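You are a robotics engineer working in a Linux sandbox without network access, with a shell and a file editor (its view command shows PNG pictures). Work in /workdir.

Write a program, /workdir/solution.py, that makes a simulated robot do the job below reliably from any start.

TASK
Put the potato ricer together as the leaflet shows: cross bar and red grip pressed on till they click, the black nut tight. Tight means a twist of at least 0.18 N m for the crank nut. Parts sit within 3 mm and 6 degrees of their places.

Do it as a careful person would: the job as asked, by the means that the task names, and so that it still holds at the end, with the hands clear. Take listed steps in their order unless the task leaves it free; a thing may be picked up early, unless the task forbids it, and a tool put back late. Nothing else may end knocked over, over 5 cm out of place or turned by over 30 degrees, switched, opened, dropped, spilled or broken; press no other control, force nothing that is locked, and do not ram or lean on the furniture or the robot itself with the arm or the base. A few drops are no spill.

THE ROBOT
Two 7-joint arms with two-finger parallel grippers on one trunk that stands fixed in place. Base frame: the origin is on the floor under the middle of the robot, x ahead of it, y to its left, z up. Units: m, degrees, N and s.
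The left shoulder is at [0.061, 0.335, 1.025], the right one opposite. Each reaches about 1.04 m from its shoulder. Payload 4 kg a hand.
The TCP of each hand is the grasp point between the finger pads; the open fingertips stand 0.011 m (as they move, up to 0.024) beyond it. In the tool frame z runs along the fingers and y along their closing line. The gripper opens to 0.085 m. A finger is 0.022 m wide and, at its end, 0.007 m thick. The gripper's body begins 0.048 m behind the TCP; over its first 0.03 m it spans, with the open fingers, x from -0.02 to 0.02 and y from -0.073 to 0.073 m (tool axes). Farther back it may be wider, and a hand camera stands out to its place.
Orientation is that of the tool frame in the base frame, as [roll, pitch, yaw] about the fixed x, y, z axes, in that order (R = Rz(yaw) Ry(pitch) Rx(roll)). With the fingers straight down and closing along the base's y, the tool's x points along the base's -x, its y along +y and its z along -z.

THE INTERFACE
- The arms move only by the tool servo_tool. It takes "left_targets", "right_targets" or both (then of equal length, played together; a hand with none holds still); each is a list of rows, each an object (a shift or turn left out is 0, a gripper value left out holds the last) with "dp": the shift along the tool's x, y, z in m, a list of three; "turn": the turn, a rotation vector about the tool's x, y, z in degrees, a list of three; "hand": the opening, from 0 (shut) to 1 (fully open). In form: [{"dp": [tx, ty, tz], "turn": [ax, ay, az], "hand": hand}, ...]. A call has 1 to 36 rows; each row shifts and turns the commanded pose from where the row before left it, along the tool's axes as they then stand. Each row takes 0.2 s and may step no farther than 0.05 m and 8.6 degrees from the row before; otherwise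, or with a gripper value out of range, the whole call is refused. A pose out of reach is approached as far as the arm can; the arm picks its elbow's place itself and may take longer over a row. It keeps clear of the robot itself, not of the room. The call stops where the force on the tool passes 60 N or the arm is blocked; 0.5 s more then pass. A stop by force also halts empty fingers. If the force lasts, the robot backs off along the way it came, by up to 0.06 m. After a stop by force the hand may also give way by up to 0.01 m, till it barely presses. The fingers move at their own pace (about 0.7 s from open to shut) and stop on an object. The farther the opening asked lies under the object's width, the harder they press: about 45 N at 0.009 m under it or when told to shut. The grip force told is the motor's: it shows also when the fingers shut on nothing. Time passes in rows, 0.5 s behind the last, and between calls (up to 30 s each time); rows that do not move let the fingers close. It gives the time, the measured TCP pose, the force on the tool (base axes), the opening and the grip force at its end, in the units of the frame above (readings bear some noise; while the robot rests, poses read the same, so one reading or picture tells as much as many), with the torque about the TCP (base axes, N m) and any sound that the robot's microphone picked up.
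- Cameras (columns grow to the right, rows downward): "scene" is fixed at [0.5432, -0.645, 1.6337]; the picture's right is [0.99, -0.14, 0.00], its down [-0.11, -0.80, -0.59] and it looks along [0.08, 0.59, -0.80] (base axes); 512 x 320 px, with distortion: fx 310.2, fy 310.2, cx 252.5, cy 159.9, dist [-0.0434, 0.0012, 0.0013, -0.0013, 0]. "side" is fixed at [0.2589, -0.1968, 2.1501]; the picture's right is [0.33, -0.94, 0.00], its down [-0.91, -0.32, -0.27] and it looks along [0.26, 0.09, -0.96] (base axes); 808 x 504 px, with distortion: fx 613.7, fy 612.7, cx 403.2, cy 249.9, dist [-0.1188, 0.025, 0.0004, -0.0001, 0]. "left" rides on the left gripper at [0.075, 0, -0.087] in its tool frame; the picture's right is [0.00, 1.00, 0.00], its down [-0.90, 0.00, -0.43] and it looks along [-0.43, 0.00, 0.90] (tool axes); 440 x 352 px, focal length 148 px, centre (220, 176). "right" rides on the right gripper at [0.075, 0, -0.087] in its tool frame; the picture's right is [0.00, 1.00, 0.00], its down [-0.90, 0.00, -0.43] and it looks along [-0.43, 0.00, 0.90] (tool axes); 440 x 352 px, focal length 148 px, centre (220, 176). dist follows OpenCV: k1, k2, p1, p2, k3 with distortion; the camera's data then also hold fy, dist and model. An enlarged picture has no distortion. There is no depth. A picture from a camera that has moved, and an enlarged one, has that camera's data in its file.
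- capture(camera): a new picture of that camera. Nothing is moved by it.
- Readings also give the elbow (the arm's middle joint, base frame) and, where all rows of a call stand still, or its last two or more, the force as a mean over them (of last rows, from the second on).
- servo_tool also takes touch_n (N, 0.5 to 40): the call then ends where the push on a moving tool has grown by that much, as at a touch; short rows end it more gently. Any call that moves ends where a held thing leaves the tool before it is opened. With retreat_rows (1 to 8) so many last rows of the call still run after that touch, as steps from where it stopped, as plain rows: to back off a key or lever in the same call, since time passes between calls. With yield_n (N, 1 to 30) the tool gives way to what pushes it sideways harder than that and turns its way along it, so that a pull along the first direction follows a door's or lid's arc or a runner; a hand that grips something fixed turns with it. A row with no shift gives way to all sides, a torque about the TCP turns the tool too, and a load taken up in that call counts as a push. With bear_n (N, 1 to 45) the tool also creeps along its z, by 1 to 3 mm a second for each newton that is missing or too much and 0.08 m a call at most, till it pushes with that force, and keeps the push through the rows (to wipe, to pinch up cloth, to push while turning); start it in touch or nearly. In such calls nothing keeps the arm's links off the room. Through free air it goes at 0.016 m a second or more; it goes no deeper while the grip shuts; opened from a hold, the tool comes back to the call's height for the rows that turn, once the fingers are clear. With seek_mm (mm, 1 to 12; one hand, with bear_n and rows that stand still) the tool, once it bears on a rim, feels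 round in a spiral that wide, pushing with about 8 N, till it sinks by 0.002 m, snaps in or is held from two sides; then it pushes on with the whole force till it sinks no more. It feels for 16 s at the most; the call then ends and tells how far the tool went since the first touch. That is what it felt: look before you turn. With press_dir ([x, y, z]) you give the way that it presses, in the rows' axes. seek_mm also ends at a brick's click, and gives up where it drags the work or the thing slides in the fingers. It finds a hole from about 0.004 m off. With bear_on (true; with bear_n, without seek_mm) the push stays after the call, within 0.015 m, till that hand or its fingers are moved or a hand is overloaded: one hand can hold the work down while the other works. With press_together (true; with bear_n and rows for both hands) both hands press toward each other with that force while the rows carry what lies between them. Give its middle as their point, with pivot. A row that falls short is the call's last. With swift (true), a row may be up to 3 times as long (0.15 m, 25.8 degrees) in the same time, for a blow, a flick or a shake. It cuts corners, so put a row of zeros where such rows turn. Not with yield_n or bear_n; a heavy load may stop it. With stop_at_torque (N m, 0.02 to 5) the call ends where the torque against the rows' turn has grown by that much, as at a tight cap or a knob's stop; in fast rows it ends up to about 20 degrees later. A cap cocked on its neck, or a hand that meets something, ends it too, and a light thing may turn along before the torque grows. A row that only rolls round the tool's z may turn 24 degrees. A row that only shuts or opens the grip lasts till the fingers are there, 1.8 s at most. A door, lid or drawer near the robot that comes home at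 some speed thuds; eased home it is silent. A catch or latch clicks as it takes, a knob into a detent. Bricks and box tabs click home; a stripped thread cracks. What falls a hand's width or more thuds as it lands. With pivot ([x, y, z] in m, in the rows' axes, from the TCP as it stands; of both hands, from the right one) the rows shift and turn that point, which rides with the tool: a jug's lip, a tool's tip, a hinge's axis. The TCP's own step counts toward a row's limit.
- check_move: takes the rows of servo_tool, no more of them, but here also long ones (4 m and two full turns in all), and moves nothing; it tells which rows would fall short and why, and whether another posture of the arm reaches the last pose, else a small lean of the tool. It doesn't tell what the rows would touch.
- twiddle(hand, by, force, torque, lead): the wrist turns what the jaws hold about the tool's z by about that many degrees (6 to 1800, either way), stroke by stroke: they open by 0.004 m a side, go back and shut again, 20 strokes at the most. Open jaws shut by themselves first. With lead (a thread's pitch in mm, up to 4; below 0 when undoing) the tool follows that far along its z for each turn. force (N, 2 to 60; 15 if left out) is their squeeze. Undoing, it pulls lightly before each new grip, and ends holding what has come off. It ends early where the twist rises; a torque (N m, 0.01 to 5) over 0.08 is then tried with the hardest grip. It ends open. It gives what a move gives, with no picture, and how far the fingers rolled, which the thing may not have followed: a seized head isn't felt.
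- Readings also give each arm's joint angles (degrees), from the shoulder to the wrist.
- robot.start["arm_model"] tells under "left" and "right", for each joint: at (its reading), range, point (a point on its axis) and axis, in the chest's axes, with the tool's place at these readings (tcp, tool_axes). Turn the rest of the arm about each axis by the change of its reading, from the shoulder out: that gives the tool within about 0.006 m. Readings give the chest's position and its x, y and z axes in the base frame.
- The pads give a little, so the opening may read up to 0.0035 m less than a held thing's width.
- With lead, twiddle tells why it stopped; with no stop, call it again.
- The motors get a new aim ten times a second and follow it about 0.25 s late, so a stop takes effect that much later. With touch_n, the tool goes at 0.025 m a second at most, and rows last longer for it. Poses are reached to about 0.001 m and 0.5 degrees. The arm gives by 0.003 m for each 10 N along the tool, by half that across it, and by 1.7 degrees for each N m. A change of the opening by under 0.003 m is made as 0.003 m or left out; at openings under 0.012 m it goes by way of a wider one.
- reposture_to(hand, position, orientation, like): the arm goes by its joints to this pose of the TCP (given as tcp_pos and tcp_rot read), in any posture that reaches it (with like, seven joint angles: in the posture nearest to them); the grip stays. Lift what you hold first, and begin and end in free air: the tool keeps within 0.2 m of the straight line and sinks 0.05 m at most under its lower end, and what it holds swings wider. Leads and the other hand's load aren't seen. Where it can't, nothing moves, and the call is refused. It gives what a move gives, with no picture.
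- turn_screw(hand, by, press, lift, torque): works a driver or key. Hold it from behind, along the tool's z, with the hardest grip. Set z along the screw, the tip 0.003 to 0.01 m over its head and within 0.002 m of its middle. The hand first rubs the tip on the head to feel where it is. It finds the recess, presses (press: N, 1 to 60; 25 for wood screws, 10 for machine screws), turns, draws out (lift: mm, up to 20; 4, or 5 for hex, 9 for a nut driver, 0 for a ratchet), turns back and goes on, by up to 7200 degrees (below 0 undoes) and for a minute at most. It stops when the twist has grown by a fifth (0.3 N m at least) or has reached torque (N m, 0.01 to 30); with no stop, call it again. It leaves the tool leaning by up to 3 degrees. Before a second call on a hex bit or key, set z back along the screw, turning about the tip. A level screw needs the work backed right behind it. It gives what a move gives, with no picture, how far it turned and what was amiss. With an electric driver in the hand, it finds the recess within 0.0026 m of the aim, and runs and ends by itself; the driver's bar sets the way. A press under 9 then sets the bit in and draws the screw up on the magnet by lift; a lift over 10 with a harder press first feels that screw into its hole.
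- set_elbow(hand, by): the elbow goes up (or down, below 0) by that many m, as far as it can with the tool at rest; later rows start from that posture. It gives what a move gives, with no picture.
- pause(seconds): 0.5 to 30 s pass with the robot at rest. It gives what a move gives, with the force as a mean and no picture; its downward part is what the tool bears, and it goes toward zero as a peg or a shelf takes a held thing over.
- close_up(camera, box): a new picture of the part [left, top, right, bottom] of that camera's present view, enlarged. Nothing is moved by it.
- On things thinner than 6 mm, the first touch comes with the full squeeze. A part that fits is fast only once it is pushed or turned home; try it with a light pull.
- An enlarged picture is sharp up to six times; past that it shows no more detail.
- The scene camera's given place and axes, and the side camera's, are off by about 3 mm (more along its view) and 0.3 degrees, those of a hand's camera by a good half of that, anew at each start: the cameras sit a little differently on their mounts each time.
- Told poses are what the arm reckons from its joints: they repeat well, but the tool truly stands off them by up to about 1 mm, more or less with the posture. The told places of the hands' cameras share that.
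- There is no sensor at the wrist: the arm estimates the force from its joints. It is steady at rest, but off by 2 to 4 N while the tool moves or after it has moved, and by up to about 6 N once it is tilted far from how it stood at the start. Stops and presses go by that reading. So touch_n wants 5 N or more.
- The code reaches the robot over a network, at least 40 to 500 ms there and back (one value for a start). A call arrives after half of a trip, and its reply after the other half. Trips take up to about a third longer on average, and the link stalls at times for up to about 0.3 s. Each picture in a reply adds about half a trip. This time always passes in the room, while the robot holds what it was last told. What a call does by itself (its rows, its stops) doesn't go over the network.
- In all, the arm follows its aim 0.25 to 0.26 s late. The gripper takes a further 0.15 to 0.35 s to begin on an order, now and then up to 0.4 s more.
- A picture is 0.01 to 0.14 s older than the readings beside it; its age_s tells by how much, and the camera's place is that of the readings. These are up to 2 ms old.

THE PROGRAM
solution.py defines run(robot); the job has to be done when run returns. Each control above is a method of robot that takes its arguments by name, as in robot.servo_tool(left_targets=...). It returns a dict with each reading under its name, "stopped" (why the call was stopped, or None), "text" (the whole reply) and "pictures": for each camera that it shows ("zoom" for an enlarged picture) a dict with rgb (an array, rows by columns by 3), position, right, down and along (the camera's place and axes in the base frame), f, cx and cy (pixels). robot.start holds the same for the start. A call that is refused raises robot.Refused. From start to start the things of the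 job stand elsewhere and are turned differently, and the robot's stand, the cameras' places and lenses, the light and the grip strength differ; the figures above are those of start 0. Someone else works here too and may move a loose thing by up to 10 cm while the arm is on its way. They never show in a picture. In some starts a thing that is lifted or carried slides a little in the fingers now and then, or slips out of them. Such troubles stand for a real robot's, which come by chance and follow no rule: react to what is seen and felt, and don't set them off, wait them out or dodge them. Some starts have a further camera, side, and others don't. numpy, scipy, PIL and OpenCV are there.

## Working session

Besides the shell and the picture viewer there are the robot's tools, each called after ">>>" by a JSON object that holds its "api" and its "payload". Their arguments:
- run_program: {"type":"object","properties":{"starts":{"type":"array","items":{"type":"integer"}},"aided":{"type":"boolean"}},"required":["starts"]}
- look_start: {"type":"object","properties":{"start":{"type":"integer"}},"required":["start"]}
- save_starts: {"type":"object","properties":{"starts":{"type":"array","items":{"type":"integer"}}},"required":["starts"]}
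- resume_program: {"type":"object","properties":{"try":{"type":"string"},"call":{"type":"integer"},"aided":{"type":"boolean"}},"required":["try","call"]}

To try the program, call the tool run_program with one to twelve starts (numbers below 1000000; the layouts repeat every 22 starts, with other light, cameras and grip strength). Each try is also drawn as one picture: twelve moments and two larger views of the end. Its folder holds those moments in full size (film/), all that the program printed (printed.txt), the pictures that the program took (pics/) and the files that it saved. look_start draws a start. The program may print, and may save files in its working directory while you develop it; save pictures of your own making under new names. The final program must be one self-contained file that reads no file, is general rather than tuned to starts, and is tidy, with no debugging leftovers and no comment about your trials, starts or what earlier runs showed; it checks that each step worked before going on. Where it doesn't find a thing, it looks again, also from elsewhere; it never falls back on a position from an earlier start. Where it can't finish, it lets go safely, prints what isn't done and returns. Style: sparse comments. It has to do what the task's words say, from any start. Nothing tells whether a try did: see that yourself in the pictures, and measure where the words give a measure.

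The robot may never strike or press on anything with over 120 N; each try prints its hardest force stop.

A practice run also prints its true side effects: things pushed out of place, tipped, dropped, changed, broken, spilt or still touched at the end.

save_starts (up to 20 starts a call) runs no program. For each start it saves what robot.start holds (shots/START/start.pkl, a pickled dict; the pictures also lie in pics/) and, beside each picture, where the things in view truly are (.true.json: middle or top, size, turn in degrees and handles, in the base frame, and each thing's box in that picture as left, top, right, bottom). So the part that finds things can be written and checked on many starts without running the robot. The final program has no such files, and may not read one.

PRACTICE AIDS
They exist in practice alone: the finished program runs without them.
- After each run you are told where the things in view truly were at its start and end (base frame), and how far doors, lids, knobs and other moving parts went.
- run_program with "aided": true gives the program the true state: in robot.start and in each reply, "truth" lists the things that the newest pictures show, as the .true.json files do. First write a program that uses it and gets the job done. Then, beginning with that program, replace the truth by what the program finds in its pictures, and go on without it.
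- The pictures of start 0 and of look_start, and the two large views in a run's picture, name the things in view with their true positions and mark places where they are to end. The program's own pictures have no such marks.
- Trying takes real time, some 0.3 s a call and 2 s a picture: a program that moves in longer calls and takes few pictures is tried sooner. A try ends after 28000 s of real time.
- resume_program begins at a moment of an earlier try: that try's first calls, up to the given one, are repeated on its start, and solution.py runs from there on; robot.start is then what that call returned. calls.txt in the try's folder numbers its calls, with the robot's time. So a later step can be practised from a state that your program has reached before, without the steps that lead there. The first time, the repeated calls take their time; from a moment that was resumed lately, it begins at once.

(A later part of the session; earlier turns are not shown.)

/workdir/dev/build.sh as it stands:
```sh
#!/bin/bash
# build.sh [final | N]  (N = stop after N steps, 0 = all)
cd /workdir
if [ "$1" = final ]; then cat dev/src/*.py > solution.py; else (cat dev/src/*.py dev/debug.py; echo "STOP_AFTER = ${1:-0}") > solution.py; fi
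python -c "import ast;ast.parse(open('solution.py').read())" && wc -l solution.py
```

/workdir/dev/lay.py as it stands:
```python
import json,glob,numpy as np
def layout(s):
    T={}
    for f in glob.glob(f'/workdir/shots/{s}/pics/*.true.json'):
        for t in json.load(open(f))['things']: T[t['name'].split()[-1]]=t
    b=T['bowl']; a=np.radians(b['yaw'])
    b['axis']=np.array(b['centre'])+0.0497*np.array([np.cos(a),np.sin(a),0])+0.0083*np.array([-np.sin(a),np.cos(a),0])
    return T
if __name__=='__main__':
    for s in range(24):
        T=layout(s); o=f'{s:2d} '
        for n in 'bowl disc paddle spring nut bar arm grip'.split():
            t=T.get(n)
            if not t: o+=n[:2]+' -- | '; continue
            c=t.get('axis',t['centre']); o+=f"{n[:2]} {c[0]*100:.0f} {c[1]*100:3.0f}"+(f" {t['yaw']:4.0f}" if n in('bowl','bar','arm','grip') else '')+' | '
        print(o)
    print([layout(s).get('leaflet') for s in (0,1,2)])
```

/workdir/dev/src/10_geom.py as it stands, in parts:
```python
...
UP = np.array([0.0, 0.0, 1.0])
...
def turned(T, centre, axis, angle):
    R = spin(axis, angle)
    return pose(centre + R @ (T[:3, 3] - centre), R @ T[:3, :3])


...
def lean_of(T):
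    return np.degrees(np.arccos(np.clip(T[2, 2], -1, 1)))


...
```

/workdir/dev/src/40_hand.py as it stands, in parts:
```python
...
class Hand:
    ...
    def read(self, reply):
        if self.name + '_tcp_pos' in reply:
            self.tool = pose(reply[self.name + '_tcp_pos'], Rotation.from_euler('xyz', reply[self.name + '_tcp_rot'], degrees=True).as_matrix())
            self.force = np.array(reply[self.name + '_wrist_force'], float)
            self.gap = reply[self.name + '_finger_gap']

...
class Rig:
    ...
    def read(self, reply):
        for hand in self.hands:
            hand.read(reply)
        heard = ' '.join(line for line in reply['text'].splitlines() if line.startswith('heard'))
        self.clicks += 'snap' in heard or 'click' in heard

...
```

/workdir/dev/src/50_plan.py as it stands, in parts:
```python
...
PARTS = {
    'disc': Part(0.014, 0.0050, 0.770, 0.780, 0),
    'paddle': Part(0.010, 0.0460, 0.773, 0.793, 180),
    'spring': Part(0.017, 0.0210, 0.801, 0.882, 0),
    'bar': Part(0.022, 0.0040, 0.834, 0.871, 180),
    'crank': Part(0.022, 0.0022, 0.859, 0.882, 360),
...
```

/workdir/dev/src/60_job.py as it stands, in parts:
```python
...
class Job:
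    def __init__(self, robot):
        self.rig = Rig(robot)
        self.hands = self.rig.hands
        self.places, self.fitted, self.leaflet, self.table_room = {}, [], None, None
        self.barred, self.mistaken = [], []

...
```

```bash
cd /workdir; cat dev/debug.py dev/lib.py
```

```text
# ======== debug wrapper (not in the final program)
import time as _time, pickle as _pickle, sys as _sys, traceback as _tb
np.set_printoptions(precision=4, suppress=True, linewidth=200)
_D = dict(t=0, truth={}, n=0, calls=0, fits=[], depth=0)
def _log(*a): print(f"[{_D['t']:.0f}|{_D['calls']}]", *a)
def _tp(n):
    t = _D['truth'].get({'crank': 'arm'}.get(n, n))
    if not t: return None
    c = np.array(t['centre']); y = t['yaw']
    if n == 'bowl': c = c + 0.0497 * unit(y) + 0.009 * unit(y + 90)
    return c, y, t['tilt'], t['foot_top_z']
def _err(n, T):
    t = _tp(n)
    if not t: return ''
    m = T[:3, 3] if n == 'bowl' else apply(T, MODELS[n].middle)
    return f"err {((m - t[0]) * 1000).round(1)[:2 if n == 'bowl' else 3]} yaw {wrap(yaw_of(T) - t[1]):.1f} tilt {lean_of(T):.1f}/{t[2]} z {t[3]}"
_read = Rig.read
def _r(self, reply):
    _read(self, reply); _D['t'] = reply.get('time_s', _D['t']); _D['calls'] += 1
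    for t in reply.get('truth') or []: _D['truth'][t['name'].split()[-1]] = t
    extra = [l for l in reply['text'].splitlines() if l.startswith(('heard', 'the left tool went', 'the right tool went'))]
    if reply['stopped'] and 'as much as was asked' not in reply['stopped']: extra.append(reply['stopped'][:110])
    if extra: _log('   *', ' | '.join(extra))
Rig.read = _r
_finit = Fit.__init__
def _f(self, views, model, T, *a, **k):
    _finit(self, views, model, T, *a, **k); _D['fits'].append(self)
Fit.__init__ = _f
def _shot(tag, fit):
    ims = []
    for v in fit.views:
        im = np.ascontiguousarray(v.rgb[..., ::-1]).copy()
        P = apply(fit.T, fit.model.outline(fit.T, v.eye, 5 / v.f)[0]); P = P[v.shows(P, fit.others)]
        for u in v.project(P): cv2.circle(im, (int(round(u[0])), int(round(u[1]))), 0, (0, 255, 0), -1)
        cv2.putText(im, f"{_D['t']:.0f} {tag} {fit.score:.2f}", (3, 340), 0, 0.5, (0, 0, 255), 1); ims.append(im)
    _D['n'] += 1
    cv2.imwrite(f"dbg_{_D['n']:03d}_{tag}.jpg", np.hstack(ims[:2]))
    _pickle.dump(dict(views=[dict(rgb=v.rgb, position=v.eye, right=v.axes[0], down=v.axes[1], along=v.axes[2], f=v.f, cx=v.centre[0] + .5, cy=v.centre[1] + .5) for v in fit.views[:2]],
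                      T=fit.T, start=fit.start, score=fit.score, truth=dict(_D['truth']), hands=[(h.tool, h.gap, h.held) for h in _D['job'].hands], places=dict(_D['job'].places), fitted=list(_D['job'].fitted)), open(f"dbg_{_D['n']:03d}_{tag}.pkl", 'wb'))
def _wrap(cls, name, after=None, before=None):
    if not hasattr(cls, name): return
    f = getattr(cls, name)
    def g(self, *a, **k):
        n0 = len(_D['fits'])
        if before: before(self, *a, **k)
        try: r = f(self, *a, **k)
        except Trouble:
            if len(_D['fits']) > n0 and name in ('inspect', 'sight', 'over_nut', 'track_bowl', 'verify'): _shot('FAIL' + name, _D['fits'][-1]); _log('fail', name, round(_D['fits'][-1].score, 2))
            raise
        if after: after(self, r, _D['fits'][n0:], *a, **k)
        return r
    setattr(cls, name, g)
def _ang(T): return tool_angles(T[:3, :3], 0).round()
def _a_insp(s, r, F, hand, name, *a):
    f = next((f for f in F if f.T is r), F[-1]); _shot('insp_' + name, f); _log('  inspect', name, [round(f.score, 2) for f in F], f'seen {f.seen:.2f}', _err(name, r))
def _a_bowl(s, r, F, hand):
    _log(f'  bowl moved {r[0] * 1000:.1f} score {F[0].score:.2f}', _err('bowl', s.places['bowl']))
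    if F[0].score < .35: _shot('bowl', F[0])
def _a_sight(s, r, F, hand, name, *a):
    u = s.target(name)[1]; _shot('sight_' + name, F[-1]); _log('  sight', u, f'{F[-1].score:.2f} seen {F[-1].seen:.2f} d', ((F[-1].T - F[-1].start)[:2, 3] * 1000).round(1), _err(u, s.places[u]))
def _a_held(s, r, F, hand, G):
    n = hand.held[0]; _shot('held_' + n, F[-1]); D = r[0] @ inverse(hand.held[1]); m = apply(hand.held[1], MODELS[n].middle)
    _log('  held', n, f'{r[1]:.2f} gap {hand.gap} d', ((apply(D, m) - m) * 1000).round(1), f'rot {np.degrees(np.arcsin(D[0, 2])):.1f} | nominal', _err(n, hand.tool @ hand.held[1]))
def _a_plan(s, r, F, T, *a):
    m = r[0]; _log('plan', s.name, m.hand.name, f'cost {m.cost:.1f}', 'FINAL' if r[1] else 'stage', m.grasp.tool[:3, 3].round(3), _ang(m.grasp.tool), '->', m.goal[:3, 3].round(3), _ang(m.goal @ inverse(T) @ m.grasp.tool), 'slide', m.slide[:2].round(2))
def _a_feel(s, r, F, shift, force=7):
    if s.held or r: _log(f'   feel {r} f', s.force.round(1), f'h {((s.tool @ s.held[1])[2, 3] - PARTS[s.held[0]].seat) * 1000:.1f}' if s.held else s.tool[:3, 3])
def _a_bear(s, r, F, force, *a, **k):
    _log(f'   bear {force} {k} f', s.force.round(1), f'h {((s.tool @ s.held[1])[2, 3] - PARTS[s.held[0]].seat) * 1000:.1f}' if s.held else s.tool[:3, 3])
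def _a_move(s, r, F, *poses, gap=None, within=0.002):
    if within < 0.0008: _log('   aligned', ((s.tool - poses[-1])[:3, 3] * 1000).round(2), f'{s.miss(poses[-1])[1]:.2f}deg')
def _a_interp(s, r, F, views):
    _log('survey', len(views), {n: (s.places[n][:2, 3].round(3).tolist(), round(yaw_of(s.places[n])), round(lean_of(s.places[n]))) for n in r if n not in s.fitted})
def _a_swing(s, r, F, hand, heading, tilt, **k):
    if k.get('rest'): _log(f'   swing {heading:.0f} t{tilt} post', s.rig.other(hand).force.round(1), 'tq', round(hand.torque[2], 2) if hasattr(hand, 'torque') else '', 'gap', hand.gap)
def _a_nut(s, r, F, hand):
    _shot('nut', F[-1]); _log('  nut', hand.name, f'{F[-1].score:.2f}', _err('nut', s.places['nut']), 'crank', round(yaw_of(s.places['crank']), 1), _err('crank', s.places['crank']))
_wrap(Job, 'inspect', _a_insp); _wrap(Job, 'track_bowl', _a_bowl); _wrap(Job, 'sight', _a_sight); _wrap(Job, 'held_pose', _a_held)
_wrap(Planner, 'plan', _a_plan); _wrap(Hand, 'feel', _a_feel); _wrap(Hand, 'bear', _a_bear); _wrap(Hand, 'move', _a_move)
_wrap(Job, 'interpret', _a_interp); _wrap(Job, 'swing', _a_swing); _wrap(Job, 'over_nut', _a_nut)
_wrap(Job, 'turning_pair', lambda s, r, F: _log('pair', r[0].name, round(r[1])))
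_wrap(Hand, 'calibrate', lambda s, r, F: _log('calib', s.name, round(F[0].score, 2), (s.mount * 1000).round(1)))
_wrap(Hand, 'can', lambda s, r, F, *a: r or _log('   cannot', s.name, a[0][-1][:3, 3], _ang(a[0][-1])))
def run(robot):
    job = _D['job'] = Job(robot)
    if STOP_AFTER: job.steps = lambda f=job.steps: f()[:STOP_AFTER]
    try: job.run()
    except Exception: _tb.print_exc(file=_sys.stdout)
    _log('end; cpu', round(_time.process_time()))
import glob,sys,pickle,json,time
for f in sorted(glob.glob('/workdir/dev/src/*.py')): exec(compile(open(f).read(),f,'exec'))
np.set_printoptions(precision=4, suppress=True, linewidth=170)
sys.path.insert(0,'/workdir/dev')
from tools import load,row,col,show
from lay import layout
def draw(v,model,T,im=None,c=(0,255,0),s=1,others=()):
    if im is None: im=cv2.resize(v.rgb[...,::-1],None,fx=s,fy=s,interpolation=cv2.INTER_CUBIC)
    P,_=model.outline(T,v.eye,4/v.f/s); P=apply(T,P); P=P[v.shows(P,others)]
    for u in (v.project(P)+.5)*s-.5: cv2.circle(im,(int(round(u[0])),int(round(u[1]))),0 if s<2 else 1,c,-1)
    return im
def label(im,t,y=12): cv2.putText(im,t,(3,y),0,0.42,(0,0,255),1); return im
def grid(ims,n): return col([row(ims[i:i+n]) for i in range(0,len(ims),n)])
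def tname(t):
    if isinstance(t,list): t={x['name'].split()[-1]:x for x in t}
    t=dict(t)
    if 'arm' in t: t['crank']=t.pop('arm')
    return t
def tpose(n,t):
    c=np.array(t['centre']); y=t['yaw']; z=t['foot_top_z'][0]
    if n=='bowl': return upright(at(c+0.0497*unit(y)+0.0083*unit(y+90),TABLE),y)
    if n=='crank': return upright(at(c-0.0345*unit(y),z),y)
    if n=='grip' and t['tilt']>45:
        R=spin(UP,y)@spin([0,1,0],-t['tilt']); return pose(c-R[:,2]*0.0195,R)
    return upright(at(c,z),y)
```

```bash
cd /workdir; sed -i 's/        self.barred, self.mistaken = \[\], \[\]/        self.barred, self.mistaken, self.shown = [], [], None/' dev/src/60_job.py; dev/build.sh 3
```

```text
1695 solution.py
```

>>> {"api": "run_program", "payload": {"starts": [1,7], "aided": true}}

```text
start 1: the program ran to its end; ended at 17 s after 13 calls; force stops 0; side effects: none; picture: runs/020_start1/film.png
truly, at the start (base frame, m): ricer bowl middle [0.647, 0.119, 0.792], turned -95.0 degrees; sieve disc middle [0.606, -0.132, 0.751], turned -82.0 degrees; pressing paddle middle [0.715, -0.304, 0.794], turned -151.0 degrees; coil spring middle [0.519, -0.306, 0.76], turned -29.0 degrees; crank arm middle [0.685, 0.495, 0.754], turned 4.0 degrees; cross bar middle [0.554, 0.299, 0.752], turned -84.0 degrees; crank nut middle [0.754, -0.18, 0.749], turned 11.0 degrees; crank grip middle [0.87, 0.322, 0.753], turned -24.0 degrees
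truly, at the end (base frame, m): ricer bowl middle [0.647, 0.119, 0.792], turned -95.0 degrees; sieve disc middle [0.606, -0.132, 0.751], turned -82.0 degrees; pressing paddle middle [0.715, -0.304, 0.794], turned -151.0 degrees; coil spring middle [0.519, -0.306, 0.76], turned -29.0 degrees; crank arm middle [0.685, 0.495, 0.754], turned 4.0 degrees; cross bar middle [0.554, 0.299, 0.752], turned -84.0 degrees; crank nut middle [0.754, -0.18, 0.749], turned 11.0 degrees; crank grip middle [0.87, 0.322, 0.753], turned -24.0 degrees; potato ricer leaflet middle [0.922, -0.04, 0.873], turned -85.0 degrees
[6|2] calib left 0.61 [ 75.5   0.7 -89.8]
[6|3] calib right 0.56 [ 74.5  -1.  -86.7]
[9|8] survey 4 {'bowl': ([0.652, 0.069], -95, 0), 'disc': ([0.606, -0.131], 0, 0), 'paddle': ([0.714, -0.304], 29, 0), 'bar': ([0.553, 0.299], 96, 0), 'crank': ([0.649, 0.494], 4, 0), 'grip': ([0.866, 0.324], 0, 0), 'nut': ([0.754, -0.18], -3, 0), 'spring': ([0.519, -0.306], 2, 0)}
[9|8] plan disc right cost 0.5 FINAL [ 0.605 -0.131  0.771] [15. 10.  0.] -> [0.652 0.069 0.77 ] [30. 10.  0.] slide [0. 0.]
Traceback (most recent call last):
  File "solution.py", line 1692, in run
    try: job.run()
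         ~~~~~~~^^
  File "solution.py", line 1593, in run
    self.attempt(*steps[0][1:])
    ~~~~~~~~~~~~^^^^^^^^^^^^^^^
  File "solution.py", line 1582, in attempt
    return action()
  File "solution.py", line 1403, in put_on
    move, final = self.reach_for(name)
                  ~~~~~~~~~~~~~~^^^^^^
  File "solution.py", line 1304, in reach_for
    seen = self.places[name] = self.inspect(hand, name, tool[:3, 3])
                               ~~~~~~~~~~~~^^^^^^^^^^^^^^^^^^^^^^^^^
  File "solution.py", line 1651, in g
    try: r = f(self, *a, **k)
             ~^^^^^^^^^^^^^^^
  File "solution.py", line 1139, in inspect
    guesses = [T] + [turned(T, middle, UP, 180)] * (name == 'crank' or lean_of(T) > 20)
                    ~~~~~~~~~~~~~~~~~~~~~~~~~~~~~^~~~~~~~~~~~~~~~~~~~~~~~~~~~~~~~~~~~~~
TypeError: can't multiply sequence by non-int of type 'numpy.bool'
[16|10] end; cpu 4

start 7: the program ran to its end; ended at 15 s after 13 calls; force stops 0; side effects: none; picture: runs/020_start7/film.png
truly, at the start (base frame, m): ricer bowl middle [0.618, 0.072, 0.792], turned -91.0 degrees; sieve disc middle [0.619, -0.456, 0.751], turned 154.0 degrees; pressing paddle middle [0.752, -0.241, 0.794], turned 75.0 degrees; coil spring middle [0.632, -0.183, 0.76], turned 121.0 degrees; crank arm middle [0.746, 0.302, 0.754], turned 69.0 degrees; cross bar middle [0.598, 0.271, 0.752], turned -98.0 degrees; crank nut middle [0.78, -0.055, 0.749], turned 131.0 degrees; crank grip middle [0.535, 0.296, 0.753], turned 128.0 degrees
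truly, at the end (base frame, m): ricer bowl middle [0.618, 0.072, 0.792], turned -91.0 degrees; sieve disc middle [0.59, -0.403, 0.752], turned 154.0 degrees; pressing paddle middle [0.752, -0.241, 0.794], turned 75.0 degrees; coil spring middle [0.632, -0.183, 0.76], turned 121.0 degrees; crank arm middle [0.746, 0.302, 0.754], turned 69.0 degrees; cross bar middle [0.598, 0.271, 0.752], turned -98.0 degrees; crank nut middle [0.78, -0.055, 0.749], turned 131.0 degrees; crank grip middle [0.535, 0.296, 0.753], turned 128.0 degrees
[6|2] calib left 0.61 [ 72.4  -1.4 -83.5]
[6|3] calib right 0.59 [ 74.6  -2.3 -88.6]
[8|8] survey 4 {'bowl': ([0.624, 0.019], -91, 0), 'disc': ([0.617, -0.456], 3, 0), 'paddle': ([0.75, -0.241], 75, 0), 'bar': ([0.597, 0.269], 82, 0), 'crank': ([0.733, 0.268], 68, 0), 'grip': ([0.524, 0.312], 120, 83), 'nut': ([0.779, -0.058], 0, 0), 'spring': ([0.63, -0.183], 0, 0)}
[8|8] plan disc right cost 0.4 FINAL [ 0.617 -0.456  0.769] [-15.  -0.   0.] -> [0.624 0.019 0.77 ] [27. -0.  0.] slide [0. 0.]
Traceback (most recent call last):
  File "solution.py", line 1692, in run
    try: job.run()
         ~~~~~~~^^
  File "solution.py", line 1593, in run
    self.attempt(*steps[0][1:])
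    ~~~~~~~~~~~~^^^^^^^^^^^^^^^
  File "solution.py", line 1582, in attempt
    return action()
  File "solution.py", line 1403, in put_on
    move, final = self.reach_for(name)
                  ~~~~~~~~~~~~~~^^^^^^
  File "solution.py", line 1304, in reach_for
    seen = self.places[name] = self.inspect(hand, name, tool[:3, 3])
                               ~~~~~~~~~~~~^^^^^^^^^^^^^^^^^^^^^^^^^
  File "solution.py", line 1651, in g
    try: r = f(self, *a, **k)
             ~^^^^^^^^^^^^^^^
  File "solution.py", line 1139, in inspect
    guesses = [T] + [turned(T, middle, UP, 180)] * (name == 'crank' or lean_of(T) > 20)
                    ~~~~~~~~~~~~~~~~~~~~~~~~~~~~~^~~~~~~~~~~~~~~~~~~~~~~~~~~~~~~~~~~~~~
TypeError: can't multiply sequence by non-int of type 'numpy.bool'
[15|10] end; cpu 5
```

```bash
cd /workdir; python - <<'E'
import re
p='dev/src/60_job.py'
s=open(p).read()
s=s.replace("""        guesses = [T] + [turned(T, middle, UP, 180)] * (name == 'crank' or lean_of(T) > 20)
        turns = bool(PARTS[name].period) or lean_of(T) > 20
""","""        lying = bool(lean_of(T) > 20)
        guesses = [T] + [turned(T, middle, UP, 180)] * (name == 'crank' or lying)
        turns = bool(PARTS[name].period) or lying
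""")
open(p,'w').write(s)
E
dev/build.sh 0
```

```text
1696 solution.py
```

>>> {"api": "run_program", "payload": {"starts": [1,7], "aided": true}}

```text
start 1: the program ran to its end; ended at 534 s after 344 calls; force stops 0; side effects: none; picture: runs/021_start1/film.png
truly, at the start (base frame, m): ricer bowl middle [0.647, 0.119, 0.792], turned -95.0 degrees; sieve disc middle [0.606, -0.132, 0.751], turned -82.0 degrees; pressing paddle middle [0.715, -0.304, 0.794], turned -151.0 degrees; coil spring middle [0.519, -0.306, 0.76], turned -29.0 degrees; crank arm middle [0.685, 0.495, 0.754], turned 4.0 degrees; cross bar middle [0.554, 0.299, 0.752], turned -84.0 degrees; crank nut middle [0.754, -0.18, 0.749], turned 11.0 degrees; crank grip middle [0.87, 0.322, 0.753], turned -24.0 degrees
truly, at the end (base frame, m): ricer bowl middle [0.648, 0.119, 0.792], turned -95.0 degrees; sieve disc middle [0.65, 0.07, 0.781], turned -67.0 degrees; pressing paddle middle [0.651, 0.069, 0.828], turned 108.0 degrees; coil spring middle [0.651, 0.069, 0.822], turned -61.0 degrees; crank arm middle [0.666, 0.038, 0.872], turned -65.0 degrees; cross bar middle [0.651, 0.069, 0.845], turned -94.0 degrees; crank nut middle [0.651, 0.068, 0.88], turned -47.0 degrees; crank grip middle [0.681, 0.005, 0.883], turned 44.0 degrees
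.5] tq  gap 0.0297
[437|260]    swing -34 t0 post [-0.5  3.5  0.5] tq  gap 0.0297
[440|261]    swing -104 t0 post [-5.   6.4  0.6] tq  gap 0.0297
[450|267]   bowl moved 0.7 score 0.48 err [-1.7 -0. ] yaw -0.1 tilt 0.0/0 z [0.74, 0.844]
[450|268]   nut left 0.26 err [-0.4  0.7  0. ] yaw 113.6 tilt 0.0/0 z [0.871, 0.889] crank -116.2 err [-0.   2.3  0. ] yaw -0.2 tilt 0.0/0 z [0.859, 0.887]
[462|277]   bowl moved 0.6 score 0.50 err [-1.1  0.1] yaw -0.0 tilt 0.0/0 z [0.74, 0.844]
[462|278]   nut left 0.25 err [-0.2  0.9  0. ] yaw 62.7 tilt 0.0/0 z [0.871, 0.889] crank -65.0 err [-1.5  2.8  0. ] yaw -0.0 tilt 0.0/0 z [0.859, 0.887]
[462|278] plan grip left cost 7.9 stage [0.856 0.327 0.767] [-20.  40.   0.] -> [0.62 0.34 0.74] [ 75. -43.   0.] slide [0. 0.]
[467|281]   inspect grip [np.float64(0.56), np.float64(0.3)] seen 1.00 err [-0.4  0.1  0.3] yaw 1.3 tilt 83.0/85 z [0.738, 0.769]
[474|286]   held grip 0.46 gap 0.0275 d [-0.1 -0.1  0.8] rot -0.2 | nominal err [-0.6  0.5  0.3] yaw 3.3 tilt 83.0/85 z [0.738, 0.769]
[480|289]   held grip 0.46 gap 0.0275 d [ 0. -0.  0.] rot -1.2 | nominal err [-0.3  0.3  0.7] yaw 0.0 tilt 0.2/2 z [0.759, 0.799]
[483|291]    feel True f [-0.2  1.   2.2] h -124.0
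[485|293] plan grip left cost 0.4 FINAL [0.619 0.34  0.781] [ 0. 10.  0.] -> [0.681 0.007 0.865] [-30.  10.   0.] slide [0. 0.]
[488|295]   inspect grip [np.float64(0.36)] seen 1.00 err [-0.7  0.5  0.5] yaw 0.0 tilt 0.0/0 z [0.74, 0.779]
[496|301]   held grip 0.41 gap 0.0268 d [ 3.   0.1 -5.4] rot -4.3 | nominal err [-0.7  0.3 -0.5] yaw 0.0 tilt 0.0/0 z [0.74, 0.779]
[502|304]   bowl moved 1.8 score 0.55 err [-2.6  1.2] yaw -0.3 tilt 0.0/0 z [0.74, 0.844]
[502|305]   sight crank 0.43 seen 0.62 d [-0.3 -0.8] err [-1.7  1.5  0. ] yaw 2.6 tilt 0.0/0 z [0.859, 0.887]
[502|306]   held grip 0.48 gap 0.0268 d [ 4.6 -0.  -6.7] rot -2.1 | nominal err [-0.2  0.1 -0.2] yaw 0.3 tilt 0.2/0 z [0.899, 0.938]
[507|310]    aligned [ 0.41  0.03 -0.55] 0.25deg
[510|311]    feel True f [ 0.7 -0.8  2.7] h 1.5
[511|312]    bear 18 {} f [ 0.3 -0.2 16. ] h 0.3
[521|321]    aligned [0.28 0.26 0.32] 0.14deg
[524|323]    * heard: snap
[524|323]    bear 22 {} f [-1.5  1.3 21.7] [0.6899 0.0015 0.9267]
[530|330]   bowl moved 1.9 score 0.50 err [-0.9  0.2] yaw 0.0 tilt 0.0/0 z [0.74, 0.844]
[530|331]   nut left 0.26 err [-0.3  1.5  0. ] yaw 62.7 tilt 0.0/1 z [0.87, 0.889] crank -94.0 err [-19.3  -2.    1. ] yaw -29.0 tilt 0.0/1 z [0.857, 0.887]
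The potato ricer is put together.
[534|332] end; cpu 18

start 7: the program ran to its end; ended at 930 s after 591 calls; force stops 0; side effects: none; picture: runs/021_start7/film.png
truly, at the start (base frame, m): ricer bowl middle [0.618, 0.072, 0.792], turned -91.0 degrees; sieve disc middle [0.619, -0.456, 0.751], turned 154.0 degrees; pressing paddle middle [0.752, -0.241, 0.794], turned 75.0 degrees; coil spring middle [0.632, -0.183, 0.76], turned 121.0 degrees; crank arm middle [0.746, 0.302, 0.754], turned 69.0 degrees; cross bar middle [0.598, 0.271, 0.752], turned -98.0 degrees; crank nut middle [0.78, -0.055, 0.749], turned 131.0 degrees; crank grip middle [0.535, 0.296, 0.753], turned 128.0 degrees
truly, at the end (base frame, m): ricer bowl middle [0.614, 0.069, 0.792], turned -93.0 degrees; sieve disc middle [0.62, 0.018, 0.781], turned -158.0 degrees; pressing paddle middle [0.62, 0.019, 0.827], turned -101.0 degrees; coil spring middle [0.62, 0.019, 0.822], turned -116.0 degrees; crank arm middle [0.623, 0.054, 0.872], turned 86.0 degrees; cross bar middle [0.621, 0.019, 0.845], turned 87.0 degrees; crank nut middle [0.62, 0.02, 0.88], turned 180.0 degrees; crank grip middle [0.625, 0.09, 0.883], turned 178.0 degrees
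2 tilt 0.0/1 z [0.87, 0.889] crank 87.5 err [-0.8 69.2  1. ] yaw 178.5 tilt 0.0/1 z [0.857, 0.887]
[782|489]   bowl moved 0.2 score 0.57 err [-0.8  0. ] yaw 0.3 tilt 0.0/0 z [0.74, 0.844]
[782|490]   nut left 0.20 err [-0.8  0.4 -0. ] yaw 145.8 tilt 0.0/1 z [0.87, 0.889] crank 87.5 err [-0.6 -2.5  1. ] yaw -1.5 tilt 0.0/1 z [0.857, 0.887]
[802|500]   bowl moved 0.4 score 0.62 err [-0.8 -0.4] yaw 0.3 tilt 0.0/0 z [0.74, 0.844]
[802|501] fail over_nut 0.19
Trying again: the nut is not on its stud.
[805|506] survey 4 {'bowl': ([0.621, 0.018], -93, 0)}
[809|508]   bowl moved 0.8 score 0.66 err [-0.2  0.1] yaw 0.3 tilt 0.0/0 z [0.74, 0.844]
[809|509] fail over_nut 0.17
Trying again: the nut is not on its stud.
[813|514] survey 4 {'bowl': ([0.621, 0.019], -93, 0)}
[818|516]   bowl moved 0.7 score 0.60 err [-0.7 -0.3] yaw 0.3 tilt 0.0/0 z [0.74, 0.844]
[818|517]   nut left 0.22 err [-0.3 -0.4 -0. ] yaw -33.2 tilt 0.0/1 z [0.87, 0.889] crank 87.8 err [ 0.5 69.7  1. ] yaw 178.8 tilt 0.0/1 z [0.857, 0.887]
[838|526]   bowl moved 0.4 score 0.61 err [-1.1 -0.4] yaw 0.2 tilt 0.0/0 z [0.74, 0.844]
[838|527]   nut left 0.20 err [-0.1  0.  -0. ] yaw 146.7 tilt 0.0/1 z [0.87, 0.889] crank 87.9 err [-0.6 -2.8  1. ] yaw -0.1 tilt 0.0/1 z [0.857, 0.887]
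[858|536]   bowl moved 0.3 score 0.63 err [-1.3 -0.2] yaw 0.2 tilt 0.0/0 z [0.74, 0.844]
[858|537] fail over_nut 0.19
Trying again: the nut is not on its stud.
[861|542] survey 4 {'bowl': ([0.62, 0.019], -93, 0)}
[866|544]   bowl moved 1.0 score 0.61 err [-0.8 -1. ] yaw 0.2 tilt 0.0/0 z [0.74, 0.844]
[866|545]   nut left 0.21 err [ 0.  -0.5 -0. ] yaw -33.3 tilt 0.0/1 z [0.87, 0.889] crank 87.3 err [ 0.3 68.6  1. ] yaw 179.3 tilt 0.0/1 z [0.857, 0.887]
[886|554]   bowl moved 0.9 score 0.60 err [-1.3 -0.3] yaw 0.2 tilt 0.0/0 z [0.74, 0.844]
[886|555]   nut left 0.21 err [-0.4 -0.5 -0. ] yaw 146.7 tilt 0.0/0 z [0.87, 0.889] crank 87.9 err [-1.8 -0.3  1. ] yaw -0.1 tilt 0.0/0 z [0.858, 0.887]
[906|565]   bowl moved 0.1 score 0.60 err [-1.4 -0.2] yaw 0.2 tilt 0.0/0 z [0.74, 0.844]
[906|566]   nut left 0.22 err [-1.  -0.8 -0. ] yaw -31.3 tilt 0.0/1 z [0.87, 0.889] crank 87.5 err [ 1.7 69.   1. ] yaw -178.5 tilt 0.0/1 z [0.857, 0.887]
[926|576]   bowl moved 0.9 score 0.64 err [-0.1 -1.1] yaw 0.2 tilt 0.0/0 z [0.74, 0.844]
[926|577]   nut left 0.22 err [-0.1 -0.6 -0. ] yaw 148.7 tilt 0.0/1 z [0.87, 0.889] crank -92.6 err [ -6.3 -70.5   1. ] yaw -178.6 tilt 0.0/1 z [0.857, 0.887]
The potato ricer is put together.
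[930|578] end; cpu 47
```

```bash
cd /workdir; cut -c1-190 runs/021_start1/printed.txt | sed 's/np.float64//g'
```

```text
[6|2] calib left 0.62 [ 75.6   0.6 -89.7]
[6|3] calib right 0.56 [ 74.4  -0.9 -86.9]
[9|8] survey 4 {'bowl': ([0.652, 0.069], -95, 0), 'disc': ([0.606, -0.131], 1, 0), 'paddle': ([0.714, -0.304], 29, 0), 'bar': ([0.554, 0.299], 96, 0), 'crank': ([0.649, 0.494], 4, 0), 'grip'
[9|8] plan disc right cost 0.5 FINAL [ 0.605 -0.132  0.771] [15. 10.  0.] -> [0.652 0.069 0.77 ] [29. 10.  0.] slide [0. 0.]
[18|11]   inspect disc [(0.45), (0.39)] seen 0.47 err [-0.4  0.   0.5] yaw 82.8 tilt 0.0/0 z [0.74, 0.763]
[25|17]   held disc 0.49 gap 0.0141 d [-0.5  0.   1.2] rot -0.8 | nominal err [-0.3 -0.3 -0.5] yaw 82.8 tilt 0.0/0 z [0.74, 0.763]
[31|20]   bowl moved 2.9 score 0.41 err [-2.1 -1.3] yaw -0.9 tilt 0.0/0 z [0.74, 0.844]
[31|20]   sight bowl 0.41 seen 0.72 d [-2.1 -2. ] err [-2.1 -1.3] yaw -0.9 tilt 0.0/0 z [0.74, 0.844]
[31|21]   held disc 0.49 gap 0.0141 d [-0.5  0.1  0.9] rot -0.7 | nominal err [-0.  -1.2  0.6] yaw 82.0 tilt 0.1/0 z [0.856, 0.88]
[35|25]    aligned [-0.12 -0.23 -0.6 ] 0.14deg
[37|26]    feel True f [-1.7  1.4  1.4] h 0.0
[39|27]    bear 8 {} f [-2.7  1.1  7. ] h 0.0
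[45|32] plan paddle right cost 0.9 FINAL [ 0.714 -0.305  0.812] [60. 10.  0.] -> [0.65  0.068 0.773] [21. 10.  0.] slide [0. 0.]
[48|35]   inspect paddle [(0.52), (0.42)] seen 0.91 err [-0.2 -0.8  0.5] yaw -180.0 tilt 0.0/0 z [0.74, 0.849]
[60|41]   held paddle 0.43 gap 0.0099 d [ 0.5  0.1 -1.7] rot -0.1 | nominal err [-0.7 -0.5  0.5] yaw -180.0 tilt 0.0/0 z [0.74, 0.849]
[65|44]   bowl moved 1.1 score 0.43 err [-1.  -1.1] yaw -0.6 tilt 0.0/0 z [0.74, 0.844]
[65|45]   sight disc 0.34 seen 0.61 d [-1.6 -1. ] err [-0.1 -1.   0.5] yaw 83.3 tilt 0.0/0 z [0.77, 0.793]
[65|46]   held paddle 0.40 gap 0.0099 d [ 0.3  0.1 -1.3] rot 0.1 | nominal err [-0.9  0.2  0.3] yaw -179.6 tilt 0.1/0 z [0.858, 0.967]
[70|48]    aligned [-0.16  0.17  0.2 ] 0.19deg
[72|49]    feel True f [-2.3  1.9 -0.7] h -0.2
[74|50]    bear 8 {} f [-3.6  1.4  7.5] h -0.3
[79|55] plan spring right cost 0.5 FINAL [ 0.516 -0.306  0.786] [ 0. 20.  0.] -> [0.65  0.068 0.801] [30. 20.  0.] slide [0. 0.]
[83|58]   inspect spring [(0.33)] seen 1.00 err [-0.6 -0.1 -0.5] yaw 29.0 tilt 0.0/0 z [0.74, 0.781]
[90|64]   held spring 0.36 gap 0.0172 d [-1.6  0.1  1.9] rot -1.5 | nominal err [-0.6  0.  -1.5] yaw 29.0 tilt 0.0/0 z [0.74, 0.781]
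[95|67]   bowl moved 0.5 score 0.45 err [-1.5 -1. ] yaw -0.8 tilt 0.0/0 z [0.74, 0.844]
[95|68]   sight paddle 0.21 seen 1.00 d [ 0.7 -0.4] err [-0.6 -0.8  0.5] yaw -179.4 tilt 0.0/0 z [0.773, 0.882]
[95|69]   held spring 0.37 gap 0.0172 d [-0.9  0.1  1.1] rot -0.6 | nominal err [ 0.1 -0.  -0.6] yaw 28.9 tilt 0.2/0 z [0.896, 0.937]
[100|73]    aligned [ 0.46 -0.6   0.3 ] 0.23deg
[105|74]    feel False f [-2.6  2.5  4.9] h -1.2
[107|75]    bear 8 {} f [-4.   1.6  7.6] h -1.2
[111|79] plan bar left cost 1.4 FINAL [0.554 0.299 0.768] [-84.  -0.   0.] -> [0.65  0.067 0.834] [-96.  -0.   0.] slide [0. 0.]
[120|84]   inspect bar [(0.7), (0.65)] seen 0.59 err [-0.2  0.8  0. ] yaw -179.9 tilt 0.0/0 z [0.74, 0.764]
[130|92]   held bar 0.62 gap 0.022 d [-0.8 -0.2  2. ] rot 1.1 | nominal err [-0.5  0.7  0. ] yaw -179.9 tilt 0.0/0 z [0.74, 0.764]
[134|95]   bowl moved 3.0 score 0.43 err [1.1 0.4] yaw 0.6 tilt 0.0/0 z [0.74, 0.844]
[134|96]   sight paddle 0.24 seen 1.00 d [-0.8  0.5] err [0.2 1.2 0.5] yaw -177.5 tilt 0.0/0 z [0.773, 0.882]
[134|97]   held bar 0.47 gap 0.022 d [-0.8 -0.2  1.9] rot 0.0 | nominal err [ 0.6  1.1 -0.1] yaw 179.5 tilt 0.4/0 z [0.883, 0.907]
[138|100]    aligned [0.03 0.13 0.07] 0.20deg
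[142|101]    feel True f [-0.2  0.6  1.6] h 0.7
[143|102]    bear 18 {} f [-5.1  3.  17.5] h 0.2
[155|114]    aligned [-0.22  0.53  0.21] 0.14deg
[158|116]    * heard: snap
[158|116]    bear 22 {} f [-5.8  4.1 21. ] [0.6524 0.0684 0.881 ]
[162|121] plan crank left cost 0.2 FINAL [0.648 0.494 0.768] [ 4. 10.  0.] -> [0.652 0.069 0.859] [-7. 10.  0.] slide [0. 0.]
[167|124]   inspect crank [(0.41), (0.31), (0.4)] seen 0.65 err [-0.   0.6  0. ] yaw 0.3 tilt 0.0/0 z [0.74, 0.768]
[174|130]   held crank 0.43 gap 0.022 d [-0.9  0.3  0.6] rot 2.0 | nominal err [-0.   0.9 -0. ] yaw 0.3 tilt 0.0/0 z [0.74, 0.768]
[182|134]   bowl moved 3.2 score 0.47 err [-2.1  0.5] yaw -0.7 tilt 0.0/0 z [0.74, 0.844]
[182|135]   sight paddle 0.31 seen 0.87 d [-0.4  0.3] err [-1.3  0.5  0.5] yaw -179.4 tilt 0.0/0 z [0.773, 0.882]
[182|136]   held crank 0.33 gap 0.022 d [-2.3  0.4  3.3] rot 0.4 | nominal err [-0.1  0.8  0.4] yaw 0.3 tilt 0.2/0 z [0.894, 0.923]
[187|140]    aligned [-0.8   0.18  0.07] 0.17deg
[189|141]    feel False f [-1.7  0.1  4.1] h -2.5
[191|142]    bear 8 {} f [-3.3  0.9  7.9] h -2.5
[194|146] plan nut right cost 0.5 FINAL [ 0.753 -0.179  0.769] [15. 20.  0.] -> [0.651 0.068 0.877] [33. 20.  0.] slide [0. 0.]
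[204|151]   inspect nut [(0.37)] seen 1.00 err [-1.  -0.5  0. ] yaw -14.2 tilt 0.0/0 z [0.74, 0.758]
[209|156]   held nut 0.35 gap 0.0297 d [-0.2  0.1  0.5] rot 0.7 | nominal err [-1.  -0.4  0. ] yaw -13.2 tilt 0.0/0 z [0.74, 0.758]
[215|160]   bowl moved 2.1 score 0.41 err [-1.4 -1.5] yaw -0.7 tilt 0.0/0 z [0.74, 0.844]
[215|161]   sight paddle 0.31 seen 0.40 d [-0.3  1.3] err [-0.8 -0.2  0.5] yaw -179.4 tilt 0.0/0 z [0.773, 0.882]
[215|162]   held nut 0.34 gap 0.0297 d [-0.9 -0.1  0.8] rot -2.2 | nominal err [-0.3 -0.5 -0.5] yaw -14.1 tilt 0.1/0 z [0.893, 0.912]
[218|163]    aligned [0.06 0.37 0.  ] 0.13deg
[219|164]    feel False f [-1.8  2.9  5.2] h -1.2
[221|165]    bear 8 {} f [-2.6  2.2  7.4] h -1.2
[225|169] pair left -131
[231|173]   bowl moved 1.9 score 0.47 err [ 0.  -0.1] yaw 0.1 tilt 0.0/0 z [0.74, 0.844]
[231|174]   nut left 0.24 err [-0.3  0.5  0. ] yaw -13.2 tilt 0.0/0 z [0.877, 0.895] crank -8.9 err [-0.   0.4  3. ] yaw 1.1 tilt 0.0/5 z [0.852, 0.888]
[234|175] pair left -131
[252|186]    swing 36 t0 post [-0.6  3.9  1. ] tq  gap 0.0293
[255|187]    swing -34 t0 post [-0.7  3.9  1. ] tq  gap 0.0288
[258|188]    swing -104 t0 post [-0.4  3.5  0.9] tq  gap 0.0288
[270|193]    swing 36 t0 post [-0.2  3.3  1.2] tq  gap 0.0288
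[273|194]    swing -34 t0 post [-0.4  3.5  1.5] tq  gap 0.0288
[276|195]    swing -104 t0 post [-0.4  3.3  1.2] tq  gap 0.0288
[288|200]    swing 36 t0 post [-0.7  3.2  1.3] tq  gap 0.0297
[291|201]    swing -34 t0 post [-0.5  3.2  1.1] tq  gap 0.0297
[294|202]    swing -104 t0 post [-0.4  3.1  1.2] tq  gap 0.0297
[305|207]    swing 36 t0 post [-0.4  3.3  1.3] tq  gap 0.0299
[308|208]    swing -34 t0 post [-0.4  3.3  1.2] tq  gap 0.0299
[311|209]    swing -104 t0 post [-0.5  3.3  1.1] tq  gap 0.0299
[322|214]    swing 36 t0 post [-0.8  3.1  1.6] tq  gap 0.0297
[325|215]    swing -34 t0 post [-0.6  3.1  1.3] tq  gap 0.0297
[329|216]    swing -104 t0 post [-0.6  3.1  1.2] tq  gap 0.0297
[343|223]    swing 36 t0 post [-0.7  3.1  1.6] tq  gap 0.0293
[346|224]    swing -34 t0 post [-0.7  3.   1.6] tq  gap 0.0293
[350|225]    swing -104 t0 post [-0.9  3.   1.7] tq  gap 0.0293
[361|230]    swing 36 t0 post [-1.1  2.8  1.5] tq  gap 0.0297
[364|231]    swing -34 t0 post [-0.8  3.3  1.3] tq  gap 0.0293
[367|232]    swing -104 t0 post [-0.8  3.3  1.3] tq  gap 0.0293
[378|237]    swing 36 t0 post [-0.9  3.4  1.5] tq  gap 0.0297
[381|238]    swing -34 t0 post [-0.6  3.4  1.3] tq  gap 0.0297
[384|239]    swing -104 t0 post [-0.3  3.5  0.9] tq  gap 0.0297
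[397|245]    swing 36 t0 post [-0.3  3.8  1.2] tq  gap 0.0299
[400|246]    swing -34 t0 post [-0.5  3.9  0.8] tq  gap 0.0299
[404|247]    swing -104 t0 post [-0.6  3.9  0.7] tq  gap 0.0299
[415|252]    swing 36 t0 post [-0.5  3.6  0.6] tq  gap 0.0297
[419|253]    swing -34 t0 post [-0.4  3.5  0.5] tq  gap 0.0297
[422|254]    swing -104 t0 post [-0.5  3.6  0.6] tq  gap 0.0297
[434|259]    swing 36 t0 post [-0.5  3.5  0.5] tq  gap 0.0297
[437|260]    swing -34 t0 post [-0.5  3.5  0.5] tq  gap 0.0297
[440|261]    swing -104 t0 post [-5.   6.4  0.6] tq  gap 0.0297
[450|267]   bowl moved 0.7 score 0.48 err [-1.7 -0. ] yaw -0.1 tilt 0.0/0 z [0.74, 0.844]
[450|268]   nut left 0.26 err [-0.4  0.7  0. ] yaw 113.6 tilt 0.0/0 z [0.871, 0.889] crank -116.2 err [-0.   2.3  0. ] yaw -0.2 tilt 0.0/0 z [0.859, 0.887]
[462|277]   bowl moved 0.6 score 0.50 err [-1.1  0.1] yaw -0.0 tilt 0.0/0 z [0.74, 0.844]
[462|278]   nut left 0.25 err [-0.2  0.9  0. ] yaw 62.7 tilt 0.0/0 z [0.871, 0.889] crank -65.0 err [-1.5  2.8  0. ] yaw -0.0 tilt 0.0/0 z [0.859, 0.887]
[462|278] plan grip left cost 7.9 stage [0.856 0.327 0.767] [-20.  40.   0.] -> [0.62 0.34 0.74] [ 75. -43.   0.] slide [0. 0.]
[467|281]   inspect grip [(0.56), (0.3)] seen 1.00 err [-0.4  0.1  0.3] yaw 1.3 tilt 83.0/85 z [0.738, 0.769]
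[474|286]   held grip 0.46 gap 0.0275 d [-0.1 -0.1  0.8] rot -0.2 | nominal err [-0.6  0.5  0.3] yaw 3.3 tilt 83.0/85 z [0.738, 0.769]
[480|289]   held grip 0.46 gap 0.0275 d [ 0. -0.  0.] rot -1.2 | nominal err [-0.3  0.3  0.7] yaw 0.0 tilt 0.2/2 z [0.759, 0.799]
[483|291]    feel True f [-0.2  1.   2.2] h -124.0
[485|293] plan grip left cost 0.4 FINAL [0.619 0.34  0.781] [ 0. 10.  0.] -> [0.681 0.007 0.865] [-30.  10.   0.] slide [0. 0.]
[488|295]   inspect grip [(0.36)] seen 1.00 err [-0.7  0.5  0.5] yaw 0.0 tilt 0.0/0 z [0.74, 0.779]
[496|301]   held grip 0.41 gap 0.0268 d [ 3.   0.1 -5.4] rot -4.3 | nominal err [-0.7  0.3 -0.5] yaw 0.0 tilt 0.0/0 z [0.74, 0.779]
[502|304]   bowl moved 1.8 score 0.55 err [-2.6  1.2] yaw -0.3 tilt 0.0/0 z [0.74, 0.844]
[502|305]   sight crank 0.43 seen 0.62 d [-0.3 -0.8] err [-1.7  1.5  0. ] yaw 2.6 tilt 0.0/0 z [0.859, 0.887]
[502|306]   held grip 0.48 gap 0.0268 d [ 4.6 -0.  -6.7] rot -2.1 | nominal err [-0.2  0.1 -0.2] yaw 0.3 tilt 0.2/0 z [0.899, 0.938]
[507|310]    aligned [ 0.41  0.03 -0.55] 0.25deg
[510|311]    feel True f [ 0.7 -0.8  2.7] h 1.5
[511|312]    bear 18 {} f [ 0.3 -0.2 16. ] h 0.3
[521|321]    aligned [0.28 0.26 0.32] 0.14deg
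[524|323]    * heard: snap
[524|323]    bear 22 {} f [-1.5  1.3 21.7] [0.6899 0.0015 0.9267]
[530|330]   bowl moved 1.9 score 0.50 err [-0.9  0.2] yaw 0.0 tilt 0.0/0 z [0.74, 0.844]
[530|331]   nut left 0.26 err [-0.3  1.5  0. ] yaw 62.7 tilt 0.0/1 z [0.87, 0.889] crank -94.0 err [-19.3  -2.    1. ] yaw -29.0 tilt 0.0/1 z [0.857, 0.887]
The potato ricer is put together.
[534|332] end; cpu 18
```

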